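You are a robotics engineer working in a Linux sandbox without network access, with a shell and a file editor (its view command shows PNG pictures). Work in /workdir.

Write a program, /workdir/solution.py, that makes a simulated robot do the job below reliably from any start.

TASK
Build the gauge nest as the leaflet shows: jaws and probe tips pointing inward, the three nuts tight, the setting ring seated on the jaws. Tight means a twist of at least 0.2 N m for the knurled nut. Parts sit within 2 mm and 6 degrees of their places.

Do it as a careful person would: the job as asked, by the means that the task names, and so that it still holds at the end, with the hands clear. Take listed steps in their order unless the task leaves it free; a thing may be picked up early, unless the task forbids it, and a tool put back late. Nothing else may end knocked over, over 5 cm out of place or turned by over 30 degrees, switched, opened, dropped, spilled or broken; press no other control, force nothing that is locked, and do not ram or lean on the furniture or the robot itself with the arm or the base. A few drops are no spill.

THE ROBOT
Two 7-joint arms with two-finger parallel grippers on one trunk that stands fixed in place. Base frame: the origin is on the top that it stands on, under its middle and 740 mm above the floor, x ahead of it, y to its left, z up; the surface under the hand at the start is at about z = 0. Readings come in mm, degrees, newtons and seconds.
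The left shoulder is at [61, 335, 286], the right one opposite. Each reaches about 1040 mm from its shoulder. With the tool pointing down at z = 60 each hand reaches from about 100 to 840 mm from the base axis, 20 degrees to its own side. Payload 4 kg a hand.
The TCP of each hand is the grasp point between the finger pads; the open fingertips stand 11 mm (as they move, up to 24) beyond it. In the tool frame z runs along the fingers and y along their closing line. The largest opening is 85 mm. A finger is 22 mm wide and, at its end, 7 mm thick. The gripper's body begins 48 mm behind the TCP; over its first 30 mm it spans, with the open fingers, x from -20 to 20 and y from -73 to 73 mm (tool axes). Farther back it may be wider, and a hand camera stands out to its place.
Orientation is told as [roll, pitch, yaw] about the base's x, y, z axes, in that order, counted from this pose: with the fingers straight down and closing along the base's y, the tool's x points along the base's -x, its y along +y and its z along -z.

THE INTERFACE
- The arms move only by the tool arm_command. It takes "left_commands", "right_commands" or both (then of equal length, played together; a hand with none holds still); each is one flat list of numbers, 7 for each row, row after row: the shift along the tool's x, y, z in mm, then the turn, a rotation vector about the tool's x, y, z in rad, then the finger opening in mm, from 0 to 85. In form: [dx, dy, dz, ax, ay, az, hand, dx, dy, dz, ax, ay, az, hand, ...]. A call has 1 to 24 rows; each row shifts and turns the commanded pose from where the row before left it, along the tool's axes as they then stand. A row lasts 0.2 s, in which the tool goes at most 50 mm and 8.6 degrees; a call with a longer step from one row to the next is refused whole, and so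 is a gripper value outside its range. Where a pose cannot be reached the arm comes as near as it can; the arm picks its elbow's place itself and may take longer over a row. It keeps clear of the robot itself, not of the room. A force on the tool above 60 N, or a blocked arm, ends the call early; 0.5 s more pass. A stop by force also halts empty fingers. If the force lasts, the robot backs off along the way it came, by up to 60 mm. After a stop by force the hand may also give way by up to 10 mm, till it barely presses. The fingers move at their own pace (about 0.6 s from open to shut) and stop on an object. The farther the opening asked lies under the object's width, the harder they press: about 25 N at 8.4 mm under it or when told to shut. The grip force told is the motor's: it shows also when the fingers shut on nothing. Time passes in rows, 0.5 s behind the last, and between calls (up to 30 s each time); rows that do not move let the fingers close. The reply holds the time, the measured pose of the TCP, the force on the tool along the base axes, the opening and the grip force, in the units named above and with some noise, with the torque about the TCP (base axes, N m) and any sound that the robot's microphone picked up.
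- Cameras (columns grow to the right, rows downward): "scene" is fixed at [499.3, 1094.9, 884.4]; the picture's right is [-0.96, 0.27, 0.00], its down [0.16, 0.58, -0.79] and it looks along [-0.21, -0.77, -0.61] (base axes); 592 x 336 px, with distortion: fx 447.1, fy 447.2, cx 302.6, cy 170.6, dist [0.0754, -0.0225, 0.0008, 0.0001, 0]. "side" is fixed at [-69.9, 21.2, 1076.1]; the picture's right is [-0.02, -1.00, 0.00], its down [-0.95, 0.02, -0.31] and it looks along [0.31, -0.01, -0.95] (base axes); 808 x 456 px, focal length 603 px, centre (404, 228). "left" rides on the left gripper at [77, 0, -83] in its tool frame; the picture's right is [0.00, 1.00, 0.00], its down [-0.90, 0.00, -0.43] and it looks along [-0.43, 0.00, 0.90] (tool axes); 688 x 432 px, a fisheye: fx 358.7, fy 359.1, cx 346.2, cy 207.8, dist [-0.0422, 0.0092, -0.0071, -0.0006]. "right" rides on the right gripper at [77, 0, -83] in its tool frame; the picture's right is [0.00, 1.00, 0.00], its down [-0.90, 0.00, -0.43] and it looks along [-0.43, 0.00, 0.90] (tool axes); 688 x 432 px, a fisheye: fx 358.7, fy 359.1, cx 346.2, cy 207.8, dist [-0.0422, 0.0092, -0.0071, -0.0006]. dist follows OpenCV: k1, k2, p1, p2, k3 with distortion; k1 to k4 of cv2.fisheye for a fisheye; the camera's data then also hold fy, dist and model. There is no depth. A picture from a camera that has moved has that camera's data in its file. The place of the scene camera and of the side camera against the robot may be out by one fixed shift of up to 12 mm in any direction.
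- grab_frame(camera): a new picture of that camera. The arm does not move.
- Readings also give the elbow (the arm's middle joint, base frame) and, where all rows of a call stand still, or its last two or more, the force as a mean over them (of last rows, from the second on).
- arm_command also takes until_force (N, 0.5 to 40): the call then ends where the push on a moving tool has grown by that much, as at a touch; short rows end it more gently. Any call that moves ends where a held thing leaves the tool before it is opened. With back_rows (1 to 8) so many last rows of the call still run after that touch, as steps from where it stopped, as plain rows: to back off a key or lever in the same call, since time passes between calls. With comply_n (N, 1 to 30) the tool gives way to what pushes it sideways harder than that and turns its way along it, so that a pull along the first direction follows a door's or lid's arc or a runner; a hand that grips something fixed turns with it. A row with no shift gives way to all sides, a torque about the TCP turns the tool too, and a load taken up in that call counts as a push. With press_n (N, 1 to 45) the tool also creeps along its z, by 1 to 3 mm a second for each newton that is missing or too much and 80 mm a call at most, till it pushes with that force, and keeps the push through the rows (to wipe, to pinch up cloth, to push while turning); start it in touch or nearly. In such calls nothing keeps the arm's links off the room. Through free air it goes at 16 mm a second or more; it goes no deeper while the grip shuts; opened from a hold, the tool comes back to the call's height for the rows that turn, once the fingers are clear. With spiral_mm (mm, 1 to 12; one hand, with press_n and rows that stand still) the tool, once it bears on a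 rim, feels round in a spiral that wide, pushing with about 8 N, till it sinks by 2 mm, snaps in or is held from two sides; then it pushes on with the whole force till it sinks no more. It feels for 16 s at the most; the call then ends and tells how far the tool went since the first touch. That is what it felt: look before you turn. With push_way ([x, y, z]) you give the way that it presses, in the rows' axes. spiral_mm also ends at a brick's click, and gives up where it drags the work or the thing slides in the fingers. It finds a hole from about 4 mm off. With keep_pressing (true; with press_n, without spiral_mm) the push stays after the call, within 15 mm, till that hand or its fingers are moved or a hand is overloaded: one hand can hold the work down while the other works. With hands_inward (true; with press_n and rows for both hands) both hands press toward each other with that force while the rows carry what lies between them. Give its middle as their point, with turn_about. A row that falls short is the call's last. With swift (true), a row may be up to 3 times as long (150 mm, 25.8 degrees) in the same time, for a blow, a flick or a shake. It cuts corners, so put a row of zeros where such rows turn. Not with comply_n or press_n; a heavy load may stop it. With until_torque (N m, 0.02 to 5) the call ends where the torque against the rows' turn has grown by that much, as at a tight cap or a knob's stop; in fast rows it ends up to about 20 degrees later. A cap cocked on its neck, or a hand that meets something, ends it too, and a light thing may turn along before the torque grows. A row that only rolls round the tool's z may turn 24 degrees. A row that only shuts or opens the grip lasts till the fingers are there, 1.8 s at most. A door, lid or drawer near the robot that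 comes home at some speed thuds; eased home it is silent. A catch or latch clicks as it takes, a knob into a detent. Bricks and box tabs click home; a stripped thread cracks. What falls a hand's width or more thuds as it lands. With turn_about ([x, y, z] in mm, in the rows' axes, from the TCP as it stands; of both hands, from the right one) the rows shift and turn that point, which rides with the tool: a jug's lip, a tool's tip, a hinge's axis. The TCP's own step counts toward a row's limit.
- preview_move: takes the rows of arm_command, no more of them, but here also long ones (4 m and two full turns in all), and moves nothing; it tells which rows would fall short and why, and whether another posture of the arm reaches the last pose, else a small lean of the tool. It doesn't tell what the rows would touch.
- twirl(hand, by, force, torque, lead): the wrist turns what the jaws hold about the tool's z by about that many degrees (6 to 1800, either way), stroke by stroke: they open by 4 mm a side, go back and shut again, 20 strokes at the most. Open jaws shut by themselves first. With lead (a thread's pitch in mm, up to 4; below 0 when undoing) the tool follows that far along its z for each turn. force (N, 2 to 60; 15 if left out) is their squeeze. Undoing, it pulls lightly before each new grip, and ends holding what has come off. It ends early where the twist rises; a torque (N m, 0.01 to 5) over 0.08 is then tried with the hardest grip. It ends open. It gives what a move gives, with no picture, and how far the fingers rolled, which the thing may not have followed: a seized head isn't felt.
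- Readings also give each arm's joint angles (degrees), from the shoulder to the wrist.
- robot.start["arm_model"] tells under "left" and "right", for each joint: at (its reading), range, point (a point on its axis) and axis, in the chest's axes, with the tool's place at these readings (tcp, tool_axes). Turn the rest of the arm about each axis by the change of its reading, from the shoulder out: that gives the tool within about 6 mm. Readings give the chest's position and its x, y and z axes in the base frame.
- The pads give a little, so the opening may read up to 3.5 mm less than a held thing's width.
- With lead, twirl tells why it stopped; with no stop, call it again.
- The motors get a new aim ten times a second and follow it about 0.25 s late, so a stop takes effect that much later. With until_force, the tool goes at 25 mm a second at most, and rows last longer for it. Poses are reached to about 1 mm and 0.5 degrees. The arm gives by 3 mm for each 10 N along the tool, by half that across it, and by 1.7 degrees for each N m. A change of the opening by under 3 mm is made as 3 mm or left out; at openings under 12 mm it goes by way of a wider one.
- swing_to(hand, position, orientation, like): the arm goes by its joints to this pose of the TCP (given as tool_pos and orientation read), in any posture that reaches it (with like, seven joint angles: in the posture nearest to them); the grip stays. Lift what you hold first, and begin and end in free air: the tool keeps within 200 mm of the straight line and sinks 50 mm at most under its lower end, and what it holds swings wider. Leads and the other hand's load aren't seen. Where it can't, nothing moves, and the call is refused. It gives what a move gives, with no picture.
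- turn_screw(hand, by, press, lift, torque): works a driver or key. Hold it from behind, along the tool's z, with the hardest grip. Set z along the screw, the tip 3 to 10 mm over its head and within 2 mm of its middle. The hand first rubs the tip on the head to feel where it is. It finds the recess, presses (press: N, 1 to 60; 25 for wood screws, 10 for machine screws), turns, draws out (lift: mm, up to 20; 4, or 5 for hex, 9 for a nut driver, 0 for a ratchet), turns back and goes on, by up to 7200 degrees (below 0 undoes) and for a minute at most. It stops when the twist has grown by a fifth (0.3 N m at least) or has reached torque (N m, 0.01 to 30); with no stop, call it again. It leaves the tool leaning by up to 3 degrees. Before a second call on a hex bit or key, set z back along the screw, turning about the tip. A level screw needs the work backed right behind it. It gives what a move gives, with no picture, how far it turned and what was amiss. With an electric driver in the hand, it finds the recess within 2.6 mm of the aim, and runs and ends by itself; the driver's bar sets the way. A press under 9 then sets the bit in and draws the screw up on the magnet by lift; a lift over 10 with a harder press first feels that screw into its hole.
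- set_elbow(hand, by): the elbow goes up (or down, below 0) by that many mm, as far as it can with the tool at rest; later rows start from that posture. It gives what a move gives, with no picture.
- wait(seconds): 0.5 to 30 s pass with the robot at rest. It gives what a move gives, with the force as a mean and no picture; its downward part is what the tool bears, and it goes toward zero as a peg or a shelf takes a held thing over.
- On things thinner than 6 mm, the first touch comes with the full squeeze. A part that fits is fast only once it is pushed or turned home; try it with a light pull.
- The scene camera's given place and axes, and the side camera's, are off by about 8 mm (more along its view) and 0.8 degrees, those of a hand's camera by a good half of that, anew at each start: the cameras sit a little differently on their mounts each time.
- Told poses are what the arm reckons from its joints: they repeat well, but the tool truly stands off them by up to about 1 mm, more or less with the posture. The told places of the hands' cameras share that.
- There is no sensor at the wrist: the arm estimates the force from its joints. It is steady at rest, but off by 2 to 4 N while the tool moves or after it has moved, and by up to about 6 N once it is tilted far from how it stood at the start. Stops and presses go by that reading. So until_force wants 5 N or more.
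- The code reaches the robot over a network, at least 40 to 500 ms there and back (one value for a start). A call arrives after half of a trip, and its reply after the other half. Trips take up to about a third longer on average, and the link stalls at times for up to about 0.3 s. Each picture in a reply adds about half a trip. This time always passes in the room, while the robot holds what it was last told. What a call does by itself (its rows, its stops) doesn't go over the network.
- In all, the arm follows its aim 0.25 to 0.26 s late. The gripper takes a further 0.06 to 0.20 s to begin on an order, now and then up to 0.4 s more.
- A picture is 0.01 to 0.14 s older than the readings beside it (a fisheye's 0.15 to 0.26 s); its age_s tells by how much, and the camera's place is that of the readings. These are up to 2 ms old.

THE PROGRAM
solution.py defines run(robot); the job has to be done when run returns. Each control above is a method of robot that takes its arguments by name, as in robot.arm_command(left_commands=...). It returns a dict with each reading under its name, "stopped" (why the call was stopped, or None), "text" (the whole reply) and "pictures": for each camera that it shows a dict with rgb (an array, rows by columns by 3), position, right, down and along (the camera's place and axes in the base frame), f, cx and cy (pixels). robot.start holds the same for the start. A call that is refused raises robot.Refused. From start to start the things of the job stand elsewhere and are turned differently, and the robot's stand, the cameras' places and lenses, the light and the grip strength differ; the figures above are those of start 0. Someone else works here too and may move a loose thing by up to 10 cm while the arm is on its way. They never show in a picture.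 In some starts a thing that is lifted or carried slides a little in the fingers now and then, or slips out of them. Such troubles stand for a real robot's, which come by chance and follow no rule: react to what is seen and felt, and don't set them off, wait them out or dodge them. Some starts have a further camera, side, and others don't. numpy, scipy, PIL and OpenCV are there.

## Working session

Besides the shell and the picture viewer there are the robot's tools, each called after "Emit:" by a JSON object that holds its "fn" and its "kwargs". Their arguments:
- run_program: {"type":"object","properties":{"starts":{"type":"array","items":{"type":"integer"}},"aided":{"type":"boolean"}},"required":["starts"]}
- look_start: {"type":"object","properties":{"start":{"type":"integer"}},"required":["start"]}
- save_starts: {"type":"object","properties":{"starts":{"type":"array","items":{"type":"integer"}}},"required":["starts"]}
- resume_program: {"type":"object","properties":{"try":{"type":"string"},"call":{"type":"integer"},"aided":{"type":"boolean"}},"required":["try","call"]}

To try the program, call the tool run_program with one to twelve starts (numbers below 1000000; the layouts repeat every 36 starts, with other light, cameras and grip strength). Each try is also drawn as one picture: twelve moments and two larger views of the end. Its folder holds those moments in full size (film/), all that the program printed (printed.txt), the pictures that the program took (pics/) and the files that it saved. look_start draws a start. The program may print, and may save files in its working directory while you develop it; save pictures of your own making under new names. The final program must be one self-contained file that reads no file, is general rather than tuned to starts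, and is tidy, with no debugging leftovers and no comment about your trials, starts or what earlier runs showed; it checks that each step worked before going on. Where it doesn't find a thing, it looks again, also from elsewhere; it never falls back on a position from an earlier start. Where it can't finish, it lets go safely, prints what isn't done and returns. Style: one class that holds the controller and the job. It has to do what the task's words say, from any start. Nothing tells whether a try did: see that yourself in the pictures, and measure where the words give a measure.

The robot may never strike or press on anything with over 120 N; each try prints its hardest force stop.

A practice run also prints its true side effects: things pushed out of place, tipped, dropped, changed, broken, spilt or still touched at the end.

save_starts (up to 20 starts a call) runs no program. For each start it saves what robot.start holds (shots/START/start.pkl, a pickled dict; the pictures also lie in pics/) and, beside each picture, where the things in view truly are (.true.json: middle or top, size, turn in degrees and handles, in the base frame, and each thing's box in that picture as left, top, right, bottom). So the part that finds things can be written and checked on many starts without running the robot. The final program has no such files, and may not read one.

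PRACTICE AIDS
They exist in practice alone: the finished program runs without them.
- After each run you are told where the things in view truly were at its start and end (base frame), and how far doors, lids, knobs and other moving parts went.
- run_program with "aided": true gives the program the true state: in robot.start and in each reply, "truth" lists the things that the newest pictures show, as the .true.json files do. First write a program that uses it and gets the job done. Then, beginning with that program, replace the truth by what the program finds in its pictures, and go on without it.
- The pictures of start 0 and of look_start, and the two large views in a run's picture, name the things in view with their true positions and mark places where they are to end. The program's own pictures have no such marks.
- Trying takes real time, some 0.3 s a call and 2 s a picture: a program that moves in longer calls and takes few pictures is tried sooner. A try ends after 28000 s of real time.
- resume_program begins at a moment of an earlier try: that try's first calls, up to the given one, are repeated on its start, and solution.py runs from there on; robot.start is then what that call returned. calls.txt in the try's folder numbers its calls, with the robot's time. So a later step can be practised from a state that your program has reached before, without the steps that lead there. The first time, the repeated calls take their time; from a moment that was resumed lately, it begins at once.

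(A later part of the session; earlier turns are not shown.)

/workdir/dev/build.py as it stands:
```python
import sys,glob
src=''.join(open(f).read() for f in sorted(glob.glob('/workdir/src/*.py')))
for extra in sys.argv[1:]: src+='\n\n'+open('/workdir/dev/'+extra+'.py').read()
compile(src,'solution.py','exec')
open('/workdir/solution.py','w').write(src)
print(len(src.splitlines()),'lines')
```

```bash
cd /workdir && sed -n 1145,1660p solution.py
```

```text
STILL = np.zeros(6)             # a row that does not move
PATIENCE = 40                   # so many steps in a row may bring the nest no further


class NestBuilder:
    def __init__(self, robot):
        self.robot, self.reading = robot, robot.start
        chest = np.array(robot.start['chest position'])
        self.aim = {hand: self.tool(hand) for hand in HANDS}
        self.opening = {hand: 85.0 for hand in HANDS}
        self.arms = {hand: make_arm(robot.start['arm_model'][hand], chest, self.aim[hand]) for hand in HANDS}
        self.shoulders = np.array([self.arms[hand].shoulder for hand in HANDS])
        self.pillars = [TRUNK_BAR, TRUNK_FOOT] + [
            solid_of(np.vstack([circle(top * [1, 1, k], Z, 52, np.arange(8) / 8)[0] for k in (0, 1.2)]))
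            for top in self.shoulders]
        self.hand, self.parked = 'right', {hand: self.joints(hand) for hand in HANDS}
        self.mount, self.tint, self.calibrated, self.spared, self.views = {}, {}, set(), set(), []
        self.plate, self.parts, self.phantoms, self.held, self.lost_at = None, [], [], None, None
        self.reviewed, self.refused, self.misses, self.patience = False, {hand: [] for hand in HANDS}, [], PATIENCE
        for hand in HANDS:
            view = make_view(robot.start['pictures'][hand])
            self.mount[hand], self.tint[hand] = inverse(self.aim[hand]) @ view.pose, bench_tint(view)
            self.views.append(self.study(hand, view))
        self.redraw_map()

    # ---- readings

    def tool(self, hand):
        pose = shift(*self.reading[hand + '_tool_pos'])
        pose[:3, :3] = Rotation.from_euler('xyz', self.reading[hand + '_orientation'], degrees=True).as_matrix()
        return pose @ DOWN

    def joints(self, hand):
        return np.array(self.reading[hand + '_joint angles'])

    def width(self, hand):
        return self.reading[hand + '_grip_width']

    def call(self, control, **arguments):
        """Runs a control that moves and gives the reason of a stop; notices when the held part is gone."""
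        self.reading = control(**arguments)
        hand, stopped = self.hand, self.reading['stopped']
        if stopped:
            self.aim[hand] = self.tool(hand)
        if self.held and ('left the tool' in (stopped or '') or self.width(hand) < self.held.width - 6):
            kind, self.held, self.aim[hand] = self.held.kind, None, self.tool(hand)
            self.lost_at, self.reviewed = foot_of(self.aim[hand]), False
            raise Setback(f'a {kind} slipped out of the fingers')
        return stopped

    # ---- moving the hand that is in use

    def send(self, steps, openings=None, **options):
        openings = openings or [self.opening[self.hand]] * len(steps)
        rows = [float(number) for step, opening in zip(steps, openings) for number in (*step, opening)]
        return self.call(self.robot.arm_command, **{self.hand + '_commands': rows}, **options)

    def move(self, goal, step=20.0, twist=6.0, **options):
        """Moves the tool along a straight line; gives the reason if it was stopped on the way."""
        start = self.aim[self.hand]
        line, spin = goal[:3, 3] - start[:3, 3], rotation_between(start, goal)
        count = int(np.ceil(max(np.linalg.norm(line) / step, np.linalg.norm(spin) / twist, 1)))
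        steps = [[*((start @ turn(spin, k / count))[:3, :3].T @ line / count), *np.radians(spin / count)]
                 for k in range(count)]
        for first in range(0, count, 24):
            if stopped := self.send(steps[first:first + 24], **options):
                return stopped
        self.aim[self.hand] = goal if distance(goal, self.tool(self.hand)) < 4 else self.tool(self.hand)
        return None

    def lift(self, height):
        self.move(shift(z=height) @ self.aim[self.hand])

    def grip(self, opening):
        self.opening[self.hand] = float(np.clip(opening, 0, 85))
        self.send([STILL])

    def swing(self, joints, goal=None, splits=2):
        """Goes to a posture by the joints, in shorter swings if the robot refuses the whole one."""
        hand = self.hand
        goal = tool_at(self.arms[hand], joints)[0] if goal is None else goal
        angles = Rotation.from_matrix((goal @ DOWN)[:3, :3]).as_euler('xyz', degrees=True)
        try:
            stopped = self.call(self.robot.swing_to, hand=hand, position=goal[:3, 3].tolist(),
                                orientation=angles.tolist(), like=joints.tolist())
        except self.robot.Refused:
            if not splits:
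                self.refused[hand].append(joints)
                raise Setback(f'the robot finds no way for the {hand} arm') from None
            self.swing((self.joints(hand) + joints) / 2, splits=splits - 1)
            return self.swing(joints, goal, splits - 1)
        if stopped or distance(goal, self.tool(hand)) > 4:
            self.aim[hand] = self.tool(hand)
            self.refused[hand].append(joints)
            raise Setback(f'the {hand} arm did not get to its place: {stopped}')
        self.aim[hand] = goal

    def travel(self, joints, goal=None):
        way = self.route(joints)
        if way is None:
            self.refused[self.hand].append(joints)
            raise Setback(f'no clear way for the {self.hand} arm')
        for via in way[:-1]:
            self.swing(via)
        self.swing(joints, goal)

    def parking(self, hand):
        """Clear postures out on the arm's own side, those that leave the other arm the most room first."""
        arm, side = self.arms[hand], 1 if hand == 'left' else -1
        tools = [shift(*arm.shoulder[:2], 320) @ turn(Z, side * pan) @ shift(out) @ DOWN
                 for pan in range(0, 81, 10) for out in (290, 360, 430)]
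        joints = np.vstack([postures(arm, tool, (0, -15, 15))[0] for tool in tools])
        joints = joints[self.clearance(hand, joints, False) > 22]
        return joints[np.argsort(-aloofness(arm, joints))]

    def park(self, hand):
        arm, self.hand = self.arms[hand], hand
        for joints in self.parking(hand)[:12]:
            if aloofness(arm, joints)[0] < aloofness(arm, self.joints(hand))[0] + 40:
                break
            if self.route(joints):
                self.travel(joints)
                break
        self.parked[hand] = self.joints(hand)

    def use(self, hand):
        """Takes the other arm out of the way and gets this one ready; if that fails, plans do without it."""
        self.park(OTHER[hand])
        self.hand, self.spared = hand, self.spared - {hand}
        if self.calibrated and hand not in self.calibrated and not self.calibrate():
            self.spared = {hand}
            self.use(OTHER[hand])
            raise Setback(f'the {hand} camera does not make out the plate')

    # ---- planning motions

    def clearance(self, hand, joints, fingers=True):
        """For rows of joint angles: how far the arm stays from the room, the other arm, itself and refused postures."""
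        arm, other = self.arms[hand], OTHER[hand]
        load = FITS[self.held.kind].radius if fingers and self.held else 0
        centres, radii, count = body_balls(arm, joints, self.opening[hand] if fingers else None, load)
        gaps = np.minimum(off_relief(self.relief, centres), off_trunk(centres))
        stance = self.joints(other) if hand == self.hand else self.parked[other]
        others, sizes, _ = body_balls(self.arms[other], stance, self.opening[other])
        gaps = np.minimum(gaps, (np.linalg.norm(centres[:, :, None] - others[0], axis=-1) - sizes).min(-1) - 8)
        for owner, near in ((other, slice(None)), (hand, slice(count + 5))):
            top = self.arms[owner].shoulder
            gaps[:, near] = np.minimum(gaps[:, near], off_segment(centres[:, near], top * [1, 1, 0], top) - 58)
        own = np.linalg.norm(centres[:, :count, None] - centres[:, None, -5:], axis=-1) - radii[-5:]
        gaps[:, :count] = np.minimum(gaps[:, :count], own.min(-1))
        barred = [np.abs(np.atleast_2d(joints) - refused).max(1) - 10 for refused in self.refused[hand]]
        return np.min([(gaps - radii).min(1), *(3 * gap for gap in barred)], axis=0)

    def posture(self, hand, goal, *onward, margin=12.0):
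        """The handiest clear posture for a tool pose, from which the tool can go on to further poses; or None."""
        arm = self.arms[hand]
        joints, swivels = postures(arm, goal)
        if not len(joints) or hand in self.spared:
            return None
        gaps, room, later = self.clearance(hand, joints, not onward), joint_room(arm, joints), joints
        for pose in onward:
            later, reached = settle(arm, later, pose, 6)
            gaps = np.where(reached, np.minimum(gaps, self.clearance(hand, later, False)), 0)
            room = np.minimum(room, joint_room(arm, later))
        costs = (np.abs(swivels) + np.maximum(45 - gaps, 0) + np.maximum(25 - room, 0)
                 + 3 * np.maximum(joints[:, 0] - 95, 0) + 0.1 * np.abs(joints - self.joints(hand)).sum(1)
                 + np.where((gaps < margin) | (room < 3), np.inf, 0))
        best = costs.argmin()
        return Record(joints=joints[best], cost=costs[best]) if costs[best] < np.inf else None

    def sweep_is_clear(self, a, b, margin):
        joints = a + np.linspace(0, 1, 3 + int(np.abs(b - a).max() / 2.5))[:, None] * (b - a)
        path = tool_at(self.arms[self.hand], joints)[:, :3, 3]
        if off_segment(path, path[0], path[-1] + 1e-3).max() > 150 or path[:, 2].min() < path[[0, -1], 2].min() - 30:
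            return False
        gaps = self.clearance(self.hand, joints)
        return gaps.min() >= min(margin, gaps[0] - 2, gaps[-1] - 2)

    def route(self, goal, margin=22.0):
        """Postures that lead to the goal posture by clear swings, or None."""
        arm, start = self.arms[self.hand], self.joints(self.hand)
        if self.sweep_is_clear(start, goal, margin):
            return [goal]
        detours = itertools.product(np.linspace(0, 1, 5), (0, 40, 100, 200, 320), (0, 0.3, -0.3), (0, 0.14, -0.14))
        shares, lifts, pulls, sides = np.array(list(detours)).T
        seeds = start + shares[:, None] * (goal - start)
        tools = tool_at(arm, seeds)
        tools[:, 2, 3] = np.interp(shares, (0, 1), tools[[0, -1], 2, 3]) + lifts
        inward = (arm.shoulder - tools[:, :3, 3]) * [1, 1, 0]
        tools[:, :3, 3] += pulls[:, None] * inward + sides[:, None] * np.cross(Z, inward)
        vias, reached = settle(arm, seeds, tools, 8)
        vias = vias[reached & (joint_room(arm, vias) > 3)]
        nodes = np.vstack([start, vias[self.clearance(self.hand, vias) >= margin], goal])
        costs = 25 + np.linalg.norm((nodes[:, None] - nodes) * [1, 1, 1, 1, 0.5, 0.5, 0.2], axis=-1)
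        queue, done = [(0.0, 0.0, (0,))], set()
        while queue:
            _, cost, way = heapq.heappop(queue)
            here = way[-1]
            if here in done or (here and not self.sweep_is_clear(nodes[way[-2]], nodes[here], margin)):
                continue
            if here == len(nodes) - 1:
                return list(nodes[list(way[1:])])
            done.add(here)
            for there in set(range(len(nodes))) - done:
                spent = cost + costs[here, there]
                heapq.heappush(queue, (spent + costs[there, -1] * (there < len(nodes) - 1), spent, way + (there,)))
        return None

    # ---- looking

    def study(self, hand, view):
        view.hand, view.tool = hand, self.tool(hand)
        view.pose = view.tool @ self.mount[hand]
        view.screens = moved_solids(view.tool, finger_screens(self.width(hand))) + self.pillars
        view.colours, view.free = colours_of(view, self.tint[hand]), open_pixels(view)
        return view

    def look(self):
        self.send([STILL])
        return self.study(self.hand, make_view(self.robot.grab_frame(camera=self.hand)['pictures'][self.hand]))

    def screened(self, view, but=None):
        """The view with the parts on and near the plate among the things that hide."""
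        near = [part for part in self.parts if part is not but and off_plate(self.plate, part.pose[:3, 3]) < 60]
        solids = [solid for part in near for solid in moved_solids(part.pose, SHAPES[part.kind].solids)]
        return Record(**{**vars(view), 'screens': view.screens + solids})

    def inspect(self, point, reach, unlike=(), aside=0.0, lean=0.0):
        """Goes to look at a point, if it can from another side than the given views; None if it cannot go."""
        options, mount = [], self.mount[self.hand]
        outward = turn(unit(np.cross(point - self.arms[self.hand].shoulder, Z)), lean)
        for yaw, pitch, share in itertools.product(range(0, 360, 30), (0, 17, -15), (1.0, 0.8)):
            tool = outward @ turn(Z, yaw) @ turn(Y, pitch) @ DOWN
            tool[:3, 3] = point - carry(tool @ mount, share * reach * unit(np.array([aside, -0.15, 1])))
            if hidden(point[None] + 5 * Z, (tool @ mount)[:3, 3], self.pillars)[0]:
                continue
            if found := self.posture(self.hand, tool, margin=25):
                alike = sum(max(0, 100 - angle_between(view.tool, tool)) for view in unlike)
                options.append((found.cost + 0.5 * abs(pitch) + 100 * (1 - share) + 2 * alike, found.joints, tool))
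        for _, joints, tool in sorted(options, key=lambda option: option[0])[:5]:
            if self.route(joints):
                self.travel(joints, tool)
                view = self.look()
                self.chart([view])
                return view
        return None

    def examine(self, point, reach, unlike):
        """Goes to look at a point with the hand in use, or else with the other one; None if neither can go."""
        if view := self.inspect(point, reach, unlike):
            return view
        self.use(OTHER[self.hand])
        return self.inspect(point, reach, unlike)

    def calibrate(self):
        """Finds the camera's true place on the hand, and the first time the plate's pose, from three sides."""
        hand, views = self.hand, []
        for lean in (0, 35):
            for reach, aside in ((350, 0.4), (260, 0.0), (350, -0.4)):
                views += filter(None, [self.inspect(self.plate[:3, 3], reach, views, aside, lean)])
            if any(angle_between(a.tool, b.tool) > 70 for a, b in itertools.combinations(views, 2)):
                break
        else:
            return False
        sights = [self.screened(view) for view in views]

        def fit(shape, mount, pose, reaches):
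            def unpack(x):
                return mount @ nudge(x[:6]), shift(*x[6:8]) @ pose @ turn(Z, x[8])

            def scene(x):
                camera, place = unpack(x)
                for view in sights:
                    view.pose = view.tool @ camera
                return [(view, shape, place) for view in sights]
            x, support = fit_edges(scene, (5, 5, 10, 0.8, 0.8, 0.8, 15, 15, 3), reaches)
            scene(x)
            return *unpack(x), support

        mount, plate, _ = fit(PLATE_RIM, self.mount[hand], self.plate, (22, 16, 12, 8, 5, 3))
        if not self.calibrated:
            plate = max((plate @ turn(Z, yaw) for yaw in np.arange(0, 360, 1.5)),
                        key=lambda pose: sum(edge_support(view, PLATE, pose) for view in sights[:2]))
        mount, plate, support = fit(PLATE, mount, plate, (5, 4, 3, 2, 2))
        if support > 0.6:
            self.mount[hand], self.plate = mount, self.plate if self.calibrated else plate
            self.calibrated.add(hand)
            self.views += views
            self.redraw_map()
        return support > 0.6

    def sight_plate(self, view):
        """The plate's pose as this close view shows it, which takes out the arm's own error here."""
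        view = self.screened(view)
        x, support = fit_edges(lambda x: [(view, PLATE, self.plate @ nudge(x))],
                               (1.5, 1.5, 0.4, 0.15, 0.15, 0.4), (8, 5, 3, 2, 2))
        return self.plate @ nudge(x) if support > 0.4 else self.plate

    def aligned(self, view):
        """The view, moved by the arm's own error so that it shows the plate in its known place."""
        return Record(**{**vars(view), 'pose': self.plate @ inverse(self.sight_plate(view)) @ view.pose})

    # ---- the map

    def chart(self, views):
        for view in views:
            seen, bare = seen_on_map(view)
            self.seen |= seen
            self.bare |= bare
        self.update_relief()

    def redraw_map(self):
        """Draws the map anew from the kept views, with the cameras as they are known now."""
        self.seen, self.bare = np.zeros(MAP_SIZE, bool), np.zeros(MAP_SIZE, bool)
        for view in self.views:
            view.pose = view.tool @ self.mount[view.hand]
        self.chart(self.views)

    def update_relief(self):
        plate = heights_of([] if self.plate is None else [(PLATE, self.plate)])
        clear = np.any([self.bare, cv2.dilate(plate, square(24)) > 0, *map(shade_of, self.parts)], axis=0)
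        self.fixtures = np.maximum(plate, unknown_heights(clear, bench_extent(self.bare, self.shoulders)))
        self.relief = self.relief_without(None)

    def relief_without(self, but):
        parts = [(SHAPES[part.kind], part.pose) for part in self.parts if part is not but]
        return relief_of(np.maximum(self.fixtures, heights_of(parts)))

    # ---- keeping track of the parts

    def loose(self, kind=None):
        return [part for part in self.parts if part.seat is None and kind in (None, part.kind)]

    def free_seats(self, kind):
        taken = [part.seat for part in self.parts if part.kind == kind]
        return [seat for seat in range(KINDS[kind].count) if seat not in taken]

    def missing(self, score=0.0):
        """The kinds of which not all parts are known with this score."""
        return [kind for kind in KINDS
                if sum(part.kind == kind and part.score >= score for part in self.parts) < KINDS[kind].count]

    def forget(self, part):
        self.parts = [other for other in self.parts if other is not part]

    def rivals(self, find, others):
        """Those of the others that show at the same place as a find, in its view."""
        view = find.views[-1]

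        def spot(part):
            return project(view, middle_of(part.kind, part.pose))
        reach = 11 * view.focal[0] / distance(view.pose, find.pose)
        return [other for other in others
                if other.kind == find.kind and np.linalg.norm(spot(other) - spot(find)) < reach]

    def has_room(self, kind, pose):
        """Whether a part could be at this pose without standing inside a fitted one."""
        part = new_part(kind, pose)
        return not any(reaches_into(part, other) or reaches_into(other, part)
                       for other in self.parts if other.seat is not None)

    def enter(self, find):
        """Lists a find unless a better one is listed in its place; of each kind only the best are kept."""
        rivals = self.rivals(find, self.parts)
        if find.score < DOUBTFUL or (find.score < SURE and self.rivals(find, self.phantoms)):
            return
        if any(rival.seat is not None or rival.score > find.score for rival in rivals):
            return
        for rival in rivals:
            self.forget(rival)
        self.parts.append(find)
        if len(self.loose(find.kind)) > len(self.free_seats(find.kind)):
            self.forget(min(self.loose(find.kind), key=lambda part: part.score))

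    def take_stock(self, view, kinds):
        for kind in kinds:
            for find in parts_in(view, kind, self.plate, self.bench_region(0), KINDS[kind].rests[:1]):
                self.enter(find)
        self.update_relief()

    def bench_region(self, margin):
        region = cv2.morphologyEx(self.bare.astype(np.uint8), cv2.MORPH_CLOSE, square(100))
        return (cv2.dilate(region, square(margin)) > 0) | (off_plate(self.plate, MAP_POINTS) < 0)

    def candidates(self, view, least):
        """The few things in a view that look most like a missing part, however it may lie."""
        sure = [part for part in self.parts if part.score >= SURE]
        finds = [find for kind in self.missing(SURE)
                 for find in parts_in(view, kind, self.plate, self.bench_region(40), KINDS[kind].rests)
                 if find.score > least and not self.rivals(find, sure + self.phantoms * (find.score < SURE))]
        return sorted(finds, key=lambda find: -find.score)[:4]

    def follow_up(self, view):
        """Goes to look closely at what may be a missing part, and lists it if that bears it out."""
        for find in self.candidates(view, 0.45):
            if find.kind in self.missing(SURE) and (closer := self.inspect(foot_of(find.pose), 260, find.views)):
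                self.refine(find, closer)
                self.enter(find)
                self.phantoms += [find] * (find.score < DOUBTFUL)
        self.update_relief()

    def refine(self, part, view):
        """Locates a part anew with one more view; it may turn out to rest otherwise, or to lean on something."""
        kind, traits, views = part.kind, KINDS[part.kind], [*part.views[-2:], view]
        pose, score = fit_part([view], kind, part.pose, self.plate, reaches=(8, 5, 3, 2, 2))
        leaning = not any(np.linalg.norm(pose[2] - (shift(z=level) @ grounded(kind, rest))[2]) < 0.1
                          for level in (0, PLATE_TOP) for rest in traits.rests)
        if score < 1.05 or leaning or kind == 'nut':
            px = project(view, carry(pose if score >= DOUBTFUL else part.pose, traits.mark))
            resting, merit = fit_resting(view, kind, px, self.plate, traits.rests)
            better = merit > max(score + (-0.1 if leaning else 0.04), DOUBTFUL)
            if better and (score < DOUBTFUL or not lie_alike(kind, pose, resting)):
                pose, score = resting, merit
        if len(views) > 1 and self.relief_without(part)[cells_of(corners_of(kind, pose))][:, 6].any():
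            start, seen_in = (pose, view) if score >= max(part.score - 0.1, DOUBTFUL) else (part.pose, views[-2])
            fits = [fit for fit in fits_propped(views, kind, start, seen_in, self.plate) if self.has_room(kind, fit[0])]
            propped, merit = max(fits, key=lambda fit: fit[1], default=(pose, 0.0))
            if (merit > self.has_room(kind, pose) * fit_part(views, kind, pose, self.plate)[1] + 0.08
                    and (score < DOUBTFUL or not lie_alike(kind, pose, propped))):
                pose, score = propped, merit
        part.score = score * self.has_room(kind, pose)
        if part.score >= DOUBTFUL:
            part.pose, part.views = pose, views

    def sweep(self, focus, done):
        """Gives views of the bench that this hand has within reach, from a focus outward, but for the points done()."""
        points, tried = MAP_POINTS[::10, ::10], np.zeros(MAP_SIZE, bool)[::10, ::10]
        within = np.linalg.norm(points[..., :2] - self.arms[self.hand].shoulder[:2], axis=-1) < 830
        within &= ~np.any([off_solid(points + 5 * Z, pillar) < 10 for pillar in self.pillars], axis=0)
        for _ in range(20):
            near_bench = cv2.dilate(self.bare.astype(np.uint8), square(100))[::10, ::10] > 0
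            wanted = within & near_bench & ~self.seen[::10, ::10] & ~tried & ~done(points)
            crowd = cv2.GaussianBlur(wanted.astype(np.float32), (0, 0), 5) * wanted
            if crowd.max() < 0.06:
                return
            crowd *= (crowd >= 0.06) / (150 + np.linalg.norm(points - focus(), axis=-1)) ** 2
            point = points[np.unravel_index(crowd.argmax(), crowd.shape)]
            tried |= np.linalg.norm(points - point, axis=-1) < 70
            yield from filter(None, [self.inspect(point, 430)])

    def survey(self):
        """Looks over the bench until the plate, all parts and their surroundings have been seen."""
        def focus():
            if self.calibrated:
                return self.plate[:3, 3] - 200 * Y
            return self.arms[self.hand].shoulder * [1, 0.5, 0] + 250 * X

        def done(points):
            aside = np.all([np.linalg.norm(points - part.pose[:3, 3], axis=-1) > 170 for part in self.parts], axis=0)
            return (points[..., 0] <= 0) | (aside & (not self.missing(SURE)))
        for view in self.sweep(focus, done):
            views = [view]
            if not self.calibrated:
                self.views.append(view)
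                views = self.views if self.locate_plate() else []
            for view in views:
                if view.hand in self.calibrated:
                    self.take_stock(view, KINDS)

    def locate_plate(self):
        self.plate = find_plate(self.views, self.seen, self.bare)
        self.update_relief()
        if self.plate is not None and not self.calibrate():
            self.plate = None
            self.update_relief()
        return self.plate is not None

    def search(self):
        """Looks for missing parts: from several sides where one was lost, then all around the plate with each hand."""
        def done(points):
            return (points[..., 0] < -70) | (off_plate(self.plate, points) > 700) | (not self.missing(SURE))
        views = []
        for reach in () if self.lost_at is None else (270, 270, 400, 400):
            views += filter(None, [self.inspect(self.lost_at, reach, views)])
            if len(views) < 2:
                continue
            self.check_free_seats(views[:2])
            for view, other in itertools.permutations(views[-2:]):
                for find in self.candidates(view, 0.2):
                    self.refine(find, other)
                    self.enter(find)
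            self.update_relief()
            if not self.missing(SURE):
                return
        for hand in (self.hand, OTHER[self.hand]):
            if self.missing():
                self.use(hand)
                self.seen[:] = False
                for view in self.sweep(lambda: self.plate[:3, 3] if self.lost_at is None else self.lost_at, done):
                    self.follow_up(view)
        if self.missing():
            self.patience -= 12
            raise Setback('not found: a ' + ', a '.join(self.missing()))

    def seat_score(self, part, views):
        """How well the views show a part in its very place; None if they do not show that place."""
        views, shape = [self.screened(view, part) for view in views], SHAPES[part.kind]
        if max(seen_edges(view, shape, part.pose).share for view in views) < 0.35:
            return None
        x, support = fit_edges(lambda x: [(view, shape, part.pose @ nudge(x)) for view in views],
                               (2, 2, 2, 3, 3, 3), (4, 3, 2, 2))
        if part.kind == 'probe' and lacks_mark(views, 'probe', part.pose @ nudge(x)):
            return 0.0
        return support * (np.linalg.norm(x[:3]) < 3.5 and np.linalg.norm(x[3:]) < 6)

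    def sits(self, part, views):
        score = self.seat_score(part, views)
        return score is None or score > 0.48

    def check_free_seats(self, views):
        """Lists missing parts that turn out to have dropped right into their seats."""
        views = list(map(self.aligned, views))
        for kind in self.missing():
            for seat, stand in itertools.product(self.free_seats(kind), (NUT_START, 3, 0) if kind == 'nut' else (0,)):
                part = new_part(kind, shift(z=stand) @ self.plate @ seats_of(kind)[seat])
                wanted = kind in self.missing() and seat in self.free_seats(kind)
```

```bash
cd /workdir && cp solution.py /tmp/before.py && python3 dev/build.py && cmp solution.py /tmp/before.py && echo same; grep -n "truth\|open(\|imwrite\|pickle\|import " solution.py; grep -n "print(" solution.py; python3 -m pyflakes solution.py 2>&1 | head; awk 'length > 120' solution.py | wc -l; cp solution.py final_047.py
```

```text
2114 lines
same
7:import collections
8:import heapq
9:import itertools
10:from types import SimpleNamespace as Record
12:import cv2
13:import numpy as np
14:from scipy.spatial import ConvexHull
15:from scipy.spatial.transform import Rotation
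2093:            print('While standing clear:', setback)
2103:                print('Setback:', setback)
2110:        print('Not done: ' + '; '.join(self.not_done()) if self.not_done() else 'The gauge nest is built.')
python3.13: No module named pyflakes
0
```

Emit:
{"fn": "run_program", "kwargs": {"starts": [110,111,112,113,114,115,116,117,118,169], "aided": false}}

```text
start 110: the program ran to its end; ended at 1620 s after 722 calls; force stops 0; side effects: none; picture: runs/047_start110/film.png
truly, at the start (base frame, mm): stepped jaw middle [176.0, -230.0, 12.0], turned -153.0 degrees; probe cradle middle [157.0, -610.0, 18.0], turned -124.0 degrees; gauge probe middle [266.0, -538.0, 7.0], turned 36.0 degrees; stepped jaw middle [190.0, -132.0, 12.0], turned 129.0 degrees; probe cradle middle [359.0, -484.0, 18.0], turned 114.0 degrees; gauge probe middle [373.0, -772.0, 7.0], turned 141.0 degrees; stepped jaw middle [221.0, -389.0, 12.0], turned 27.0 degrees; probe cradle middle [169.0, -772.0, 18.0], turned 32.0 degrees; gauge probe middle [408.0, -329.0, 19.0], turned 108.0 degrees; setting ring middle [492.0, -795.0, 13.0], turned 4.0 degrees; knurled nut middle [368.0, -549.0, 7.0], turned -165.0 degrees; knurled nut middle [430.0, -643.0, 7.0], turned 110.0 degrees; knurled nut middle [465.0, -390.0, 7.0], turned 40.0 degrees; rubber boot middle [393.0, 28.0, 35.0], turned 180.0 degrees; steel ball middle [297.0, 17.0, 16.0], turned 180.0 degrees; steel ball middle [297.0, 53.0, 16.0], turned 180.0 degrees
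truly, at the end (base frame, mm): stepped jaw middle [312.0, -334.0, 24.0], turned -120.0 degrees; probe cradle middle [377.0, -221.0, 30.0], turned 60.0 degrees; gauge probe middle [378.0, -219.0, 39.0], turned 60.0 degrees; stepped jaw middle [312.0, -243.0, 24.0], turned 120.0 degrees; probe cradle middle [377.0, -355.0, 30.0], turned 121.0 degrees; gauge probe middle [377.0, -357.0, 39.0], turned -59.0 degrees; stepped jaw middle [390.0, -288.0, 24.0], turned 0.0 degrees; probe cradle middle [260.0, -288.0, 30.0], turned 180.0 degrees; gauge probe middle [259.0, -289.0, 39.0], turned -180.0 degrees; setting ring middle [338.0, -288.0, 39.0], turned 79.0 degrees; knurled nut middle [402.0, -288.0, 33.0], turned 119.0 degrees; knurled nut middle [306.0, -233.0, 33.0], turned 92.0 degrees; knurled nut middle [306.0, -344.0, 33.0], turned -143.0 degrees; ball cage middle [368.0, 410.0, 9.0], turned -98.0 degrees; inner race middle [400.0, 325.0, 17.0], turned -70.0 degrees; cage ring middle [403.0, 237.0, 6.0], turned 180.0 degrees
Setback: no way to grasp a cradle
Setback: a cradle slipped out of the fingers
The gauge nest is built.

start 111: the program ran to its end; ended at 3863 s after 2419 calls; force stops 0; side effects: none; picture: runs/047_start111/film.png
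truly, at the start (base frame, mm): stepped jaw middle [168.0, -225.0, 12.0], turned -45.0 degrees; probe cradle middle [485.0, -206.0, 18.0], turned -131.0 degrees; gauge probe middle [158.0, -507.0, 7.0], turned -47.0 degrees; stepped jaw middle [175.0, -350.0, 12.0], turned -80.0 degrees; probe cradle middle [453.0, -439.0, 18.0], turned 22.0 degrees; gauge probe middle [382.0, -553.0, 7.0], turned 145.0 degrees; stepped jaw middle [452.0, -134.0, 12.0], turned 80.0 degrees; probe cradle middle [147.0, -777.0, 18.0], turned 110.0 degrees; gauge probe middle [319.0, -772.0, 7.0], turned 110.0 degrees; setting ring middle [300.0, -449.0, 13.0], turned -102.0 degrees; knurled nut middle [59.0, -568.0, 7.0], turned 170.0 degrees; knurled nut middle [442.0, -711.0, 7.0], turned 43.0 degrees; knurled nut middle [280.0, -561.0, 7.0], turned 23.0 degrees; rubber boot middle [393.0, 28.0, 35.0], turned 180.0 degrees; steel ball middle [297.0, 17.0, 16.0], turned 180.0 degrees; steel ball middle [263.0, 17.0, 16.0], turned 180.0 degrees
truly, at the end (base frame, mm): stepped jaw middle [390.0, -288.0, 24.0], turned 0.0 degrees; probe cradle middle [260.0, -288.0, 30.0], turned -180.0 degrees; gauge probe middle [258.0, -288.0, 39.0], turned -180.0 degrees; stepped jaw middle [311.0, -243.0, 24.0], turned 120.0 degrees; probe cradle middle [377.0, -356.0, 30.0], turned -60.0 degrees; gauge probe middle [378.0, -219.0, 39.0], turned 60.0 degrees; stepped jaw middle [312.0, -334.0, 24.0], turned -120.0 degrees; probe cradle middle [377.0, -221.0, 30.0], turned -120.0 degrees; gauge probe middle [378.0, -357.0, 39.0], turned -60.0 degrees; setting ring middle [338.0, -288.0, 39.0], turned -102.0 degrees; knurled nut middle [402.0, -288.0, 33.0], turned 100.0 degrees; knurled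 nut middle [306.0, -344.0, 33.0], turned -7.0 degrees; knurled nut middle [306.0, -233.0, 33.0], turned 22.0 degrees; inner race middle [400.0, 325.0, 17.0], turned -70.0 degrees; cage ring middle [403.0, 237.0, 6.0], turned 180.0 degrees; probe rest middle [293.0, -682.0, 11.0], turned -90.0 degrees
Setback: a jaw slipped out of the fingers
Setback: the fingers did not get down around a jaw
Setback: a jaw lies otherwise than it seemed from afar
Setback: a jaw lies otherwise than it seemed from afar
Setback: the fingers did not get down around a jaw
Setback: the fingers did not close on a jaw
Setback: a jaw is no longer where it was seen
Setback: a jaw slipped out of the fingers
Setback: no way to grasp a nut
Setback: a probe slipped out of the fingers
The gauge nest is built.

start 112: the program ran to its end; ended at 1004 s after 415 calls; force stops 0; side effects: none; picture: runs/047_start112/film.png
truly, at the start (base frame, mm): stepped jaw middle [302.0, -350.0, 12.0], turned -93.0 degrees; probe cradle middle [442.0, -777.0, 18.0], turned -134.0 degrees; gauge probe middle [343.0, -699.0, 7.0], turned 177.0 degrees; stepped jaw middle [427.0, -303.0, 12.0], turned -84.0 degrees; probe cradle middle [88.0, -882.0, 18.0], turned -123.0 degrees; gauge probe middle [169.0, -838.0, 7.0], turned 63.0 degrees; stepped jaw middle [206.0, -395.0, 12.0], turned 66.0 degrees; probe cradle middle [361.0, -791.0, 18.0], turned 5.0 degrees; gauge probe middle [340.0, -1093.0, 7.0], turned -7.0 degrees; setting ring middle [133.0, -629.0, 13.0], turned -116.0 degrees; knurled nut middle [388.0, -1006.0, 7.0], turned 36.0 degrees; knurled nut middle [462.0, -631.0, 7.0], turned -24.0 degrees; knurled nut middle [222.0, -735.0, 7.0], turned -35.0 degrees; rubber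 boot middle [393.0, -172.0, 35.0], turned 180.0 degrees; cage ring middle [403.0, 37.0, 6.0], turned 180.0 degrees; leaflet middle [587.0, 0.0, 133.0], turned -90.0 degrees
truly, at the end (base frame, mm): stepped jaw middle [312.0, -443.0, 24.0], turned 120.0 degrees; probe cradle middle [442.0, -777.0, 18.0], turned -134.0 degrees; gauge probe middle [343.0, -699.0, 7.0], turned 177.0 degrees; stepped jaw middle [312.0, -533.0, 24.0], turned -120.0 degrees; probe cradle middle [88.0, -882.0, 18.0], turned -123.0 degrees; gauge probe middle [169.0, -838.0, 7.0], turned 63.0 degrees; stepped jaw middle [391.0, -488.0, 24.0], turned 0.0 degrees; probe cradle middle [361.0, -791.0, 18.0], turned 5.0 degrees; gauge probe middle [340.0, -1093.0, 7.0], turned -7.0 degrees; setting ring middle [133.0, -629.0, 13.0], turned -116.0 degrees; knurled nut middle [388.0, -1006.0, 7.0], turned 36.0 degrees; knurled nut middle [306.0, -433.0, 33.0], turned 37.0 degrees; knurled nut middle [402.0, -488.0, 33.0], turned -20.0 degrees; brake roller middle [128.0, 644.0, 16.0], turned -90.0 degrees; roller middle [128.0, 611.0, 16.0], turned -90.0 degrees; roller middle [128.0, 578.0, 16.0], turned -90.0 degrees
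Setback: no way to grasp a nut
Setback: no way to grasp a nut
Setback: no way to grasp a nut
Setback: no way to grasp a nut
Setback: no way to grasp a nut
Setback: no way to grasp a nut
Setback: no way to grasp a nut
Setback: no way to grasp a nut
Setback: no way to grasp a nut
Setback: no way to grasp a nut
Setback: no way to grasp a nut
Setback: no way to grasp a nut
Setback: no way to grasp a nut
Setback: no way to grasp a nut
Setback: no way to grasp a nut
Setback: no way to grasp a nut
Setback: no way to grasp a nut
Setback: no way to grasp a nut
Setback: no way to grasp a nut
Setback: no way to grasp a nut
Setback: no way to grasp a nut
Setback: no way to grasp a nut
Setback: no way to grasp a nut
Setback: no way to grasp a nut
Setback: no way to grasp a nut
Setback: no way to grasp a nut
Setback: no way to grasp a nut
Setback: no way to grasp a nut
Setback: no way to grasp a nut
Setback: no way to grasp a nut
Setback: no way to grasp a nut
Setback: no way to grasp a nut
Setback: no way to grasp a nut
Setback: no way to grasp a nut
Setback: no way to grasp a nut
Setback: no way to grasp a nut
Setback: no way to grasp a nut
Setback: no way to grasp a nut
Setback: no way to grasp a nut
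Setback: no way to grasp a nut
Not done: 1 x fit a nut; 3 x fit a cradle; 3 x fit a probe; 1 x fit a ring; 1 x tighten a nut

start 113: the program ran to its end; ended at 3368 s after 2121 calls; force stops 0; side effects: none; picture: runs/047_start113/film.png
truly, at the start (base frame, mm): stepped jaw middle [354.0, 382.0, 12.0], turned -26.0 degrees; probe cradle middle [235.0, -6.0, 18.0], turned 38.0 degrees; gauge probe middle [118.0, -182.0, 7.0], turned 72.0 degrees; stepped jaw middle [257.0, 401.0, 12.0], turned 106.0 degrees; probe cradle middle [367.0, 36.0, 18.0], turned -54.0 degrees; gauge probe middle [434.0, -184.0, 7.0], turned 15.0 degrees; stepped jaw middle [462.0, 167.0, 12.0], turned -134.0 degrees; probe cradle middle [424.0, -88.0, 18.0], turned -74.0 degrees; gauge probe middle [464.0, 64.0, 7.0], turned 136.0 degrees; setting ring middle [181.0, 106.0, 13.0], turned -104.0 degrees; knurled nut middle [283.0, -353.0, 7.0], turned 139.0 degrees; knurled nut middle [41.0, -162.0, 7.0], turned 155.0 degrees; knurled nut middle [372.0, -387.0, 7.0], turned -127.0 degrees; rubber boot middle [393.0, 528.0, 35.0], turned 180.0 degrees; steel ball middle [297.0, 517.0, 16.0], turned 180.0 degrees; leaflet middle [616.0, 179.0, 133.0], turned -89.0 degrees
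truly, at the end (base frame, mm): stepped jaw middle [312.0, 166.0, 24.0], turned -120.0 degrees; probe cradle middle [377.0, 144.0, 30.0], turned 120.0 degrees; gauge probe middle [259.0, 212.0, 39.0], turned -180.0 degrees; stepped jaw middle [312.0, 257.0, 24.0], turned 120.0 degrees; probe cradle middle [377.0, 280.0, 30.0], turned 60.0 degrees; gauge probe middle [379.0, 281.0, 39.0], turned 60.0 degrees; stepped jaw middle [391.0, 212.0, 24.0], turned 0.0 degrees; probe cradle middle [260.0, 212.0, 30.0], turned -180.0 degrees; gauge probe middle [377.0, 143.0, 39.0], turned -60.0 degrees; setting ring middle [338.0, 212.0, 39.0], turned -44.0 degrees; knurled nut middle [402.0, 212.0, 33.0], turned -60.0 degrees; knurled nut middle [306.0, 156.0, 33.0], turned 152.0 degrees; knurled nut middle [306.0, 267.0, 33.0], turned -11.0 degrees; probe rest middle [293.0, -182.0, 11.0], turned -90.0 degrees; outer race middle [263.0, 910.0, 13.0], turned -78.0 degrees; steel ball middle [229.0, 553.0, 16.0], turned 180.0 degrees
Setback: a jaw slipped out of the fingers
Setback: a nut slipped out of the fingers
Setback: a probe slipped out of the fingers
The gauge nest is built.

start 114: the program ran to its end; ended at 2151 s after 1535 calls; force stops 0; side effects: none; picture: runs/047_start114/film.png
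truly, at the start (base frame, mm): stepped jaw middle [343.0, 345.0, 12.0], turned -6.0 degrees; probe cradle middle [419.0, -27.0, 18.0], turned -48.0 degrees; gauge probe middle [483.0, -34.0, 7.0], turned 88.0 degrees; stepped jaw middle [471.0, 277.0, 12.0], turned -24.0 degrees; probe cradle middle [361.0, -169.0, 18.0], turned -11.0 degrees; gauge probe middle [383.0, -323.0, 7.0], turned -16.0 degrees; stepped jaw middle [454.0, 85.0, 12.0], turned -9.0 degrees; probe cradle middle [243.0, -97.0, 18.0], turned 156.0 degrees; gauge probe middle [457.0, -195.0, 7.0], turned -137.0 degrees; setting ring middle [189.0, 62.0, 13.0], turned -152.0 degrees; knurled nut middle [152.0, -178.0, 7.0], turned -129.0 degrees; knurled nut middle [503.0, -288.0, 7.0], turned 123.0 degrees; knurled nut middle [343.0, -54.0, 7.0], turned -83.0 degrees; leaflet middle [587.0, 650.0, 133.0], turned -90.0 degrees; rubber boot middle [393.0, 478.0, 35.0], turned -180.0 degrees; leaflet middle [622.0, 43.0, 133.0], turned -90.0 degrees
truly, at the end (base frame, mm): stepped jaw middle [390.0, 162.0, 24.0], turned 0.0 degrees; probe cradle middle [377.0, 95.0, 30.0], turned -60.0 degrees; gauge probe middle [378.0, 232.0, 39.0], turned 60.0 degrees; stepped jaw middle [312.0, 116.0, 24.0], turned -120.0 degrees; probe cradle middle [377.0, 230.0, 30.0], turned 60.0 degrees; gauge probe middle [258.0, 162.0, 39.0], turned -179.0 degrees; stepped jaw middle [312.0, 207.0, 24.0], turned 120.0 degrees; probe cradle middle [260.0, 162.0, 30.0], turned -179.0 degrees; gauge probe middle [378.0, 94.0, 39.0], turned -60.0 degrees; setting ring middle [338.0, 162.0, 39.0], turned -167.0 degrees; knurled nut middle [402.0, 162.0, 33.0], turned -159.0 degrees; knurled nut middle [306.0, 217.0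, 33.0], turned 167.0 degrees; knurled nut middle [306.0, 107.0, 33.0], turned -102.0 degrees; outer race middle [263.0, 860.0, 13.0], turned -78.0 degrees; probe rest middle [293.0, -232.0, 11.0], turned -90.0 degrees; dust plug middle [313.0, 945.0, 15.0], turned -180.0 degrees
Setback: a probe slipped out of the fingers
The gauge nest is built.

start 115: the program ran to its end; ended at 2191 s after 1144 calls; force stops 0; side effects: none; picture: runs/047_start115/film.png
truly, at the start (base frame, mm): stepped jaw middle [400.0, -404.0, 12.0], turned 142.0 degrees; probe cradle middle [331.0, -454.0, 18.0], turned 33.0 degrees; gauge probe middle [334.0, -532.0, 7.0], turned 38.0 degrees; stepped jaw middle [254.0, -124.0, 12.0], turned -167.0 degrees; probe cradle middle [326.0, -367.0, 18.0], turned 126.0 degrees; gauge probe middle [157.0, -342.0, 7.0], turned -78.0 degrees; stepped jaw middle [74.0, -121.0, 12.0], turned -148.0 degrees; probe cradle middle [415.0, -574.0, 18.0], turned -143.0 degrees; gauge probe middle [183.0, -762.0, 7.0], turned -109.0 degrees; setting ring middle [230.0, -475.0, 13.0], turned 8.0 degrees; knurled nut middle [404.0, -650.0, 7.0], turned 101.0 degrees; knurled nut middle [417.0, -494.0, 7.0], turned 78.0 degrees; knurled nut middle [402.0, -775.0, 7.0], turned 90.0 degrees; leaflet middle [560.0, -304.0, 133.0], turned -90.0 degrees; rubber boot middle [343.0, 78.0, 35.0], turned 180.0 degrees; probe rest middle [243.0, -632.0, 11.0], turned -90.0 degrees
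truly, at the end (base frame, mm): stepped jaw middle [341.0, -238.0, 24.0], turned 0.0 degrees; probe cradle middle [327.0, -171.0, 30.0], turned 60.0 degrees; gauge probe middle [328.0, -169.0, 39.0], turned 60.0 degrees; stepped jaw middle [262.0, -193.0, 24.0], turned 120.0 degrees; probe cradle middle [210.0, -238.0, 30.0], turned -180.0 degrees; gauge probe middle [208.0, -238.0, 39.0], turned -180.0 degrees; stepped jaw middle [262.0, -284.0, 24.0], turned -120.0 degrees; probe cradle middle [327.0, -306.0, 30.0], turned -61.0 degrees; gauge probe middle [327.0, -307.0, 39.0], turned -61.0 degrees; setting ring middle [289.0, -238.0, 39.0], turned -36.0 degrees; knurled nut middle [256.0, -183.0, 33.0], turned 114.0 degrees; knurled nut middle [256.0, -294.0, 33.0], turned 179.0 degrees; knurled nut middle [352.0, -238.0, 33.0], turned 146.0 degrees; inner race middle [350.0, 375.0, 17.0], turned -70.0 degrees; probe rest middle [243.0, -632.0, 11.0], turned -90.0 degrees; cage ring middle [353.0, 287.0, 6.0], turned 180.0 degrees
Setback: a jaw lies otherwise than it seemed from afar
The gauge nest is built.

start 116: the program ran to its end; ended at 1531 s after 735 calls; force stops 0; side effects: none; picture: runs/047_start116/film.png
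truly, at the start (base frame, mm): stepped jaw middle [341.0, 6.0, 12.0], turned -26.0 degrees; probe cradle middle [423.0, -662.0, 18.0], turned -124.0 degrees; gauge probe middle [283.0, -346.0, 7.0], turned 12.0 degrees; stepped jaw middle [512.0, -64.0, 12.0], turned -128.0 degrees; probe cradle middle [342.0, -498.0, 18.0], turned 41.0 degrees; gauge probe middle [153.0, -720.0, 7.0], turned -62.0 degrees; stepped jaw middle [159.0, -75.0, 12.0], turned -44.0 degrees; probe cradle middle [412.0, -333.0, 18.0], turned -108.0 degrees; gauge probe middle [358.0, -689.0, 7.0], turned -98.0 degrees; setting ring middle [194.0, -494.0, 13.0], turned -7.0 degrees; knurled nut middle [460.0, -392.0, 7.0], turned -23.0 degrees; knurled nut middle [375.0, -398.0, 7.0], turned -142.0 degrees; knurled nut middle [215.0, -298.0, 7.0], turned 81.0 degrees; probe rest middle [293.0, -582.0, 11.0], turned -90.0 degrees; leaflet middle [629.0, -329.0, 133.0], turned -90.0 degrees; rubber boot middle [393.0, 128.0, 35.0], turned 180.0 degrees
truly, at the end (base frame, mm): stepped jaw middle [311.0, -233.0, 24.0], turned -120.0 degrees; probe cradle middle [377.0, -121.0, 30.0], turned 60.0 degrees; gauge probe middle [377.0, -257.0, 39.0], turned -59.0 degrees; stepped jaw middle [390.0, -188.0, 24.0], turned 0.0 degrees; probe cradle middle [260.0, -188.0, 30.0], turned 0.0 degrees; gauge probe middle [258.0, -188.0, 39.0], turned 180.0 degrees; stepped jaw middle [311.0, -143.0, 24.0], turned 121.0 degrees; probe cradle middle [377.0, -256.0, 30.0], turned -59.0 degrees; gauge probe middle [378.0, -119.0, 39.0], turned 60.0 degrees; setting ring middle [338.0, -188.0, 39.0], turned 93.0 degrees; knurled nut middle [306.0, -133.0, 33.0], turned -73.0 degrees; knurled nut middle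 [402.0, -188.0, 33.0], turned 142.0 degrees; knurled nut middle [306.0, -244.0, 33.0], turned 154.0 degrees; cage ring middle [403.0, 337.0, 6.0], turned 180.0 degrees; inner race middle [400.0, 425.0, 17.0], turned -70.0 degrees; leaflet middle [587.0, 300.0, 133.0], turned -90.0 degrees
Setback: a probe slipped out of the fingers
Setback: no way to grasp a probe
Setback: a ring slipped out of the fingers
The gauge nest is built.

start 117: the program ran to its end; ended at 3336 s after 2077 calls; force stops 0; side effects: none; picture: runs/047_start117/film.png
truly, at the start (base frame, mm): stepped jaw middle [95.0, -146.0, 12.0], turned -31.0 degrees; probe cradle middle [422.0, -555.0, 18.0], turned 171.0 degrees; gauge probe middle [178.0, -364.0, 7.0], turned -6.0 degrees; stepped jaw middle [467.0, -258.0, 12.0], turned -116.0 degrees; probe cradle middle [162.0, -632.0, 18.0], turned 174.0 degrees; gauge probe middle [437.0, -419.0, 7.0], turned 79.0 degrees; stepped jaw middle [460.0, -21.0, 12.0], turned -83.0 degrees; probe cradle middle [386.0, -322.0, 18.0], turned 25.0 degrees; gauge probe middle [169.0, -552.0, 7.0], turned 125.0 degrees; setting ring middle [331.0, -437.0, 13.0], turned -116.0 degrees; knurled nut middle [415.0, -658.0, 7.0], turned 74.0 degrees; knurled nut middle [314.0, -310.0, 7.0], turned 136.0 degrees; knurled nut middle [275.0, -732.0, 7.0], turned 34.0 degrees; rubber boot middle [393.0, 128.0, 35.0], turned 180.0 degrees; steel ball middle [297.0, 117.0, 16.0], turned 180.0 degrees; steel ball middle [263.0, 117.0, 16.0], turned 180.0 degrees
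truly, at the end (base frame, mm): stepped jaw middle [312.0, -143.0, 24.0], turned 120.0 degrees; probe cradle middle [260.0, -188.0, 30.0], turned -180.0 degrees; gauge probe middle [258.0, -189.0, 39.0], turned -180.0 degrees; stepped jaw middle [312.0, -233.0, 24.0], turned -120.0 degrees; probe cradle middle [377.0, -121.0, 30.0], turned -120.0 degrees; gauge probe middle [378.0, -119.0, 39.0], turned 60.0 degrees; stepped jaw middle [390.0, -188.0, 24.0], turned 0.0 degrees; probe cradle middle [377.0, -255.0, 30.0], turned 120.0 degrees; gauge probe middle [378.0, -256.0, 39.0], turned -60.0 degrees; setting ring middle [338.0, -188.0, 39.0], turned -56.0 degrees; knurled nut middle [402.0, -188.0, 33.0], turned -168.0 degrees; knurled nut middle [306.0, -133.0, 33.0], turned 144.0 degrees; knurled nut middle [306.0, -244.0, 33.0], turned 54.0 degrees; inner race middle [400.0, 425.0, 17.0], turned -70.0 degrees; cage ring middle [403.0, 337.0, 6.0], turned 180.0 degrees; leaflet middle [587.0, 300.0, 133.0], turned -90.0 degrees
Setback: a jaw slipped out of the fingers
Setback: a nut slipped out of the fingers
Setback: the fingers did not get down around a nut
Setback: a nut lies otherwise than it seemed from afar
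Setback: the fingers did not get down around a nut
Setback: a nut lies otherwise than it seemed from afar
Setback: a probe slipped out of the fingers
The gauge nest is built.

start 118: the program ran to its end; ended at 2338 s after 1548 calls; force stops 0; side effects: none; picture: runs/047_start118/film.png
truly, at the start (base frame, mm): stepped jaw middle [474.0, 442.0, 12.0], turned -101.0 degrees; probe cradle middle [416.0, -358.0, 18.0], turned 1.0 degrees; gauge probe middle [147.0, -43.0, 7.0], turned 19.0 degrees; stepped jaw middle [266.0, 347.0, 12.0], turned -46.0 degrees; probe cradle middle [205.0, 43.0, 18.0], turned -81.0 degrees; gauge probe middle [276.0, 46.0, 7.0], turned -30.0 degrees; stepped jaw middle [472.0, 119.0, 12.0], turned 161.0 degrees; probe cradle middle [569.0, -178.0, 18.0], turned 165.0 degrees; gauge probe middle [415.0, -135.0, 7.0], turned 26.0 degrees; setting ring middle [371.0, 60.0, 13.0], turned 8.0 degrees; knurled nut middle [65.0, -104.0, 7.0], turned 61.0 degrees; knurled nut middle [465.0, 27.0, 7.0], turned 125.0 degrees; knurled nut middle [254.0, -70.0, 7.0], turned 72.0 degrees; rubber boot middle [393.0, 528.0, 35.0], turned 180.0 degrees; leaflet middle [587.0, 700.0, 133.0], turned -90.0 degrees; steel ball middle [297.0, 517.0, 16.0], turned 180.0 degrees
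truly, at the end (base frame, mm): stepped jaw middle [312.0, 166.0, 23.0], turned -120.0 degrees; probe cradle middle [260.0, 212.0, 30.0], turned -180.0 degrees; gauge probe middle [258.0, 212.0, 39.0], turned -180.0 degrees; stepped jaw middle [390.0, 212.0, 24.0], turned 0.0 degrees; probe cradle middle [377.0, 280.0, 30.0], turned -121.0 degrees; gauge probe middle [378.0, 282.0, 39.0], turned 59.0 degrees; stepped jaw middle [312.0, 258.0, 24.0], turned 120.0 degrees; probe cradle middle [377.0, 145.0, 30.0], turned 119.0 degrees; gauge probe middle [378.0, 144.0, 39.0], turned -61.0 degrees; setting ring middle [339.0, 211.0, 39.0], turned 82.0 degrees; knurled nut middle [306.0, 267.0, 33.0], turned 55.0 degrees; knurled nut middle [306.0, 156.0, 33.0], turned 148.0 degrees; knurled nut middle [402.0, 212.0, 33.0], turned 83.0 degrees; probe rest middle [293.0, -182.0, 11.0], turned -90.0 degrees; outer race middle [263.0, 910.0, 13.0], turned -78.0 degrees; steel ball middle [229.0, 553.0, 16.0], turned 180.0 degrees
Setback: the fingers did not close on a jaw
Setback: a jaw is no longer where it was seen
Setback: a nut is no longer where it was seen
The gauge nest is built.

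start 169: the program ran to its end; ended at 1955 s after 1195 calls; force stops 0; side effects: none; picture: runs/047_start169/film.png
truly, at the start (base frame, mm): stepped jaw middle [296.0, -377.0, 12.0], turned 153.0 degrees; probe cradle middle [157.0, -1091.0, 18.0], turned 74.0 degrees; gauge probe middle [306.0, -1105.0, 7.0], turned -130.0 degrees; stepped jaw middle [554.0, -406.0, 12.0], turned 154.0 degrees; probe cradle middle [157.0, -793.0, 18.0], turned 21.0 degrees; gauge probe middle [236.0, -803.0, 7.0], turned 37.0 degrees; stepped jaw middle [221.0, -696.0, 12.0], turned 66.0 degrees; probe cradle middle [392.0, -814.0, 18.0], turned -169.0 degrees; gauge probe middle [439.0, -1005.0, 7.0], turned -18.0 degrees; setting ring middle [66.0, -653.0, 13.0], turned 43.0 degrees; knurled nut middle [427.0, -884.0, 7.0], turned 0.0 degrees; knurled nut middle [330.0, -789.0, 7.0], turned -26.0 degrees; knurled nut middle [311.0, -708.0, 7.0], turned 161.0 degrees; leaflet middle [537.0, -50.0, 133.0], turned -90.0 degrees; cage ring middle [353.0, -13.0, 6.0], turned -180.0 degrees; inner race middle [350.0, 75.0, 17.0], turned -70.0 degrees
truly, at the end (base frame, mm): stepped jaw middle [262.0, -583.0, 24.0], turned -121.0 degrees; probe cradle middle [210.0, -538.0, 30.0], turned -179.0 degrees; gauge probe middle [208.0, -538.0, 39.0], turned -179.0 degrees; stepped jaw middle [262.0, -493.0, 24.0], turned 120.0 degrees; probe cradle middle [327.0, -471.0, 30.0], turned 60.0 degrees; gauge probe middle [328.0, -470.0, 39.0], turned 60.0 degrees; stepped jaw middle [340.0, -538.0, 24.0], turned 0.0 degrees; probe cradle middle [327.0, -606.0, 30.0], turned -60.0 degrees; gauge probe middle [328.0, -607.0, 39.0], turned -60.0 degrees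; setting ring middle [288.0, -538.0, 39.0], turned 54.0 degrees; knurled nut middle [256.0, -483.0, 33.0], turned 43.0 degrees; knurled nut middle [352.0, -538.0, 33.0], turned 93.0 degrees; knurled nut middle [256.0, -593.0, 33.0], turned 88.0 degrees; probe rest middle [243.0, -932.0, 11.0], turned -90.0 degrees; roller rest middle [78.0, 528.0, 10.0], turned -90.0 degrees; leaflet middle [447.0, 800.0, 133.0], turned -90.0 degrees
Setback: a jaw slipped out of the fingers
Setback: no way to grasp a nut
Setback: a cradle slipped out of the fingers
Setback: a cradle slipped out of the fingers
Setback: a cradle slipped out of the fingers
Setback: a ring slipped out of the fingers
The gauge nest is built.
```

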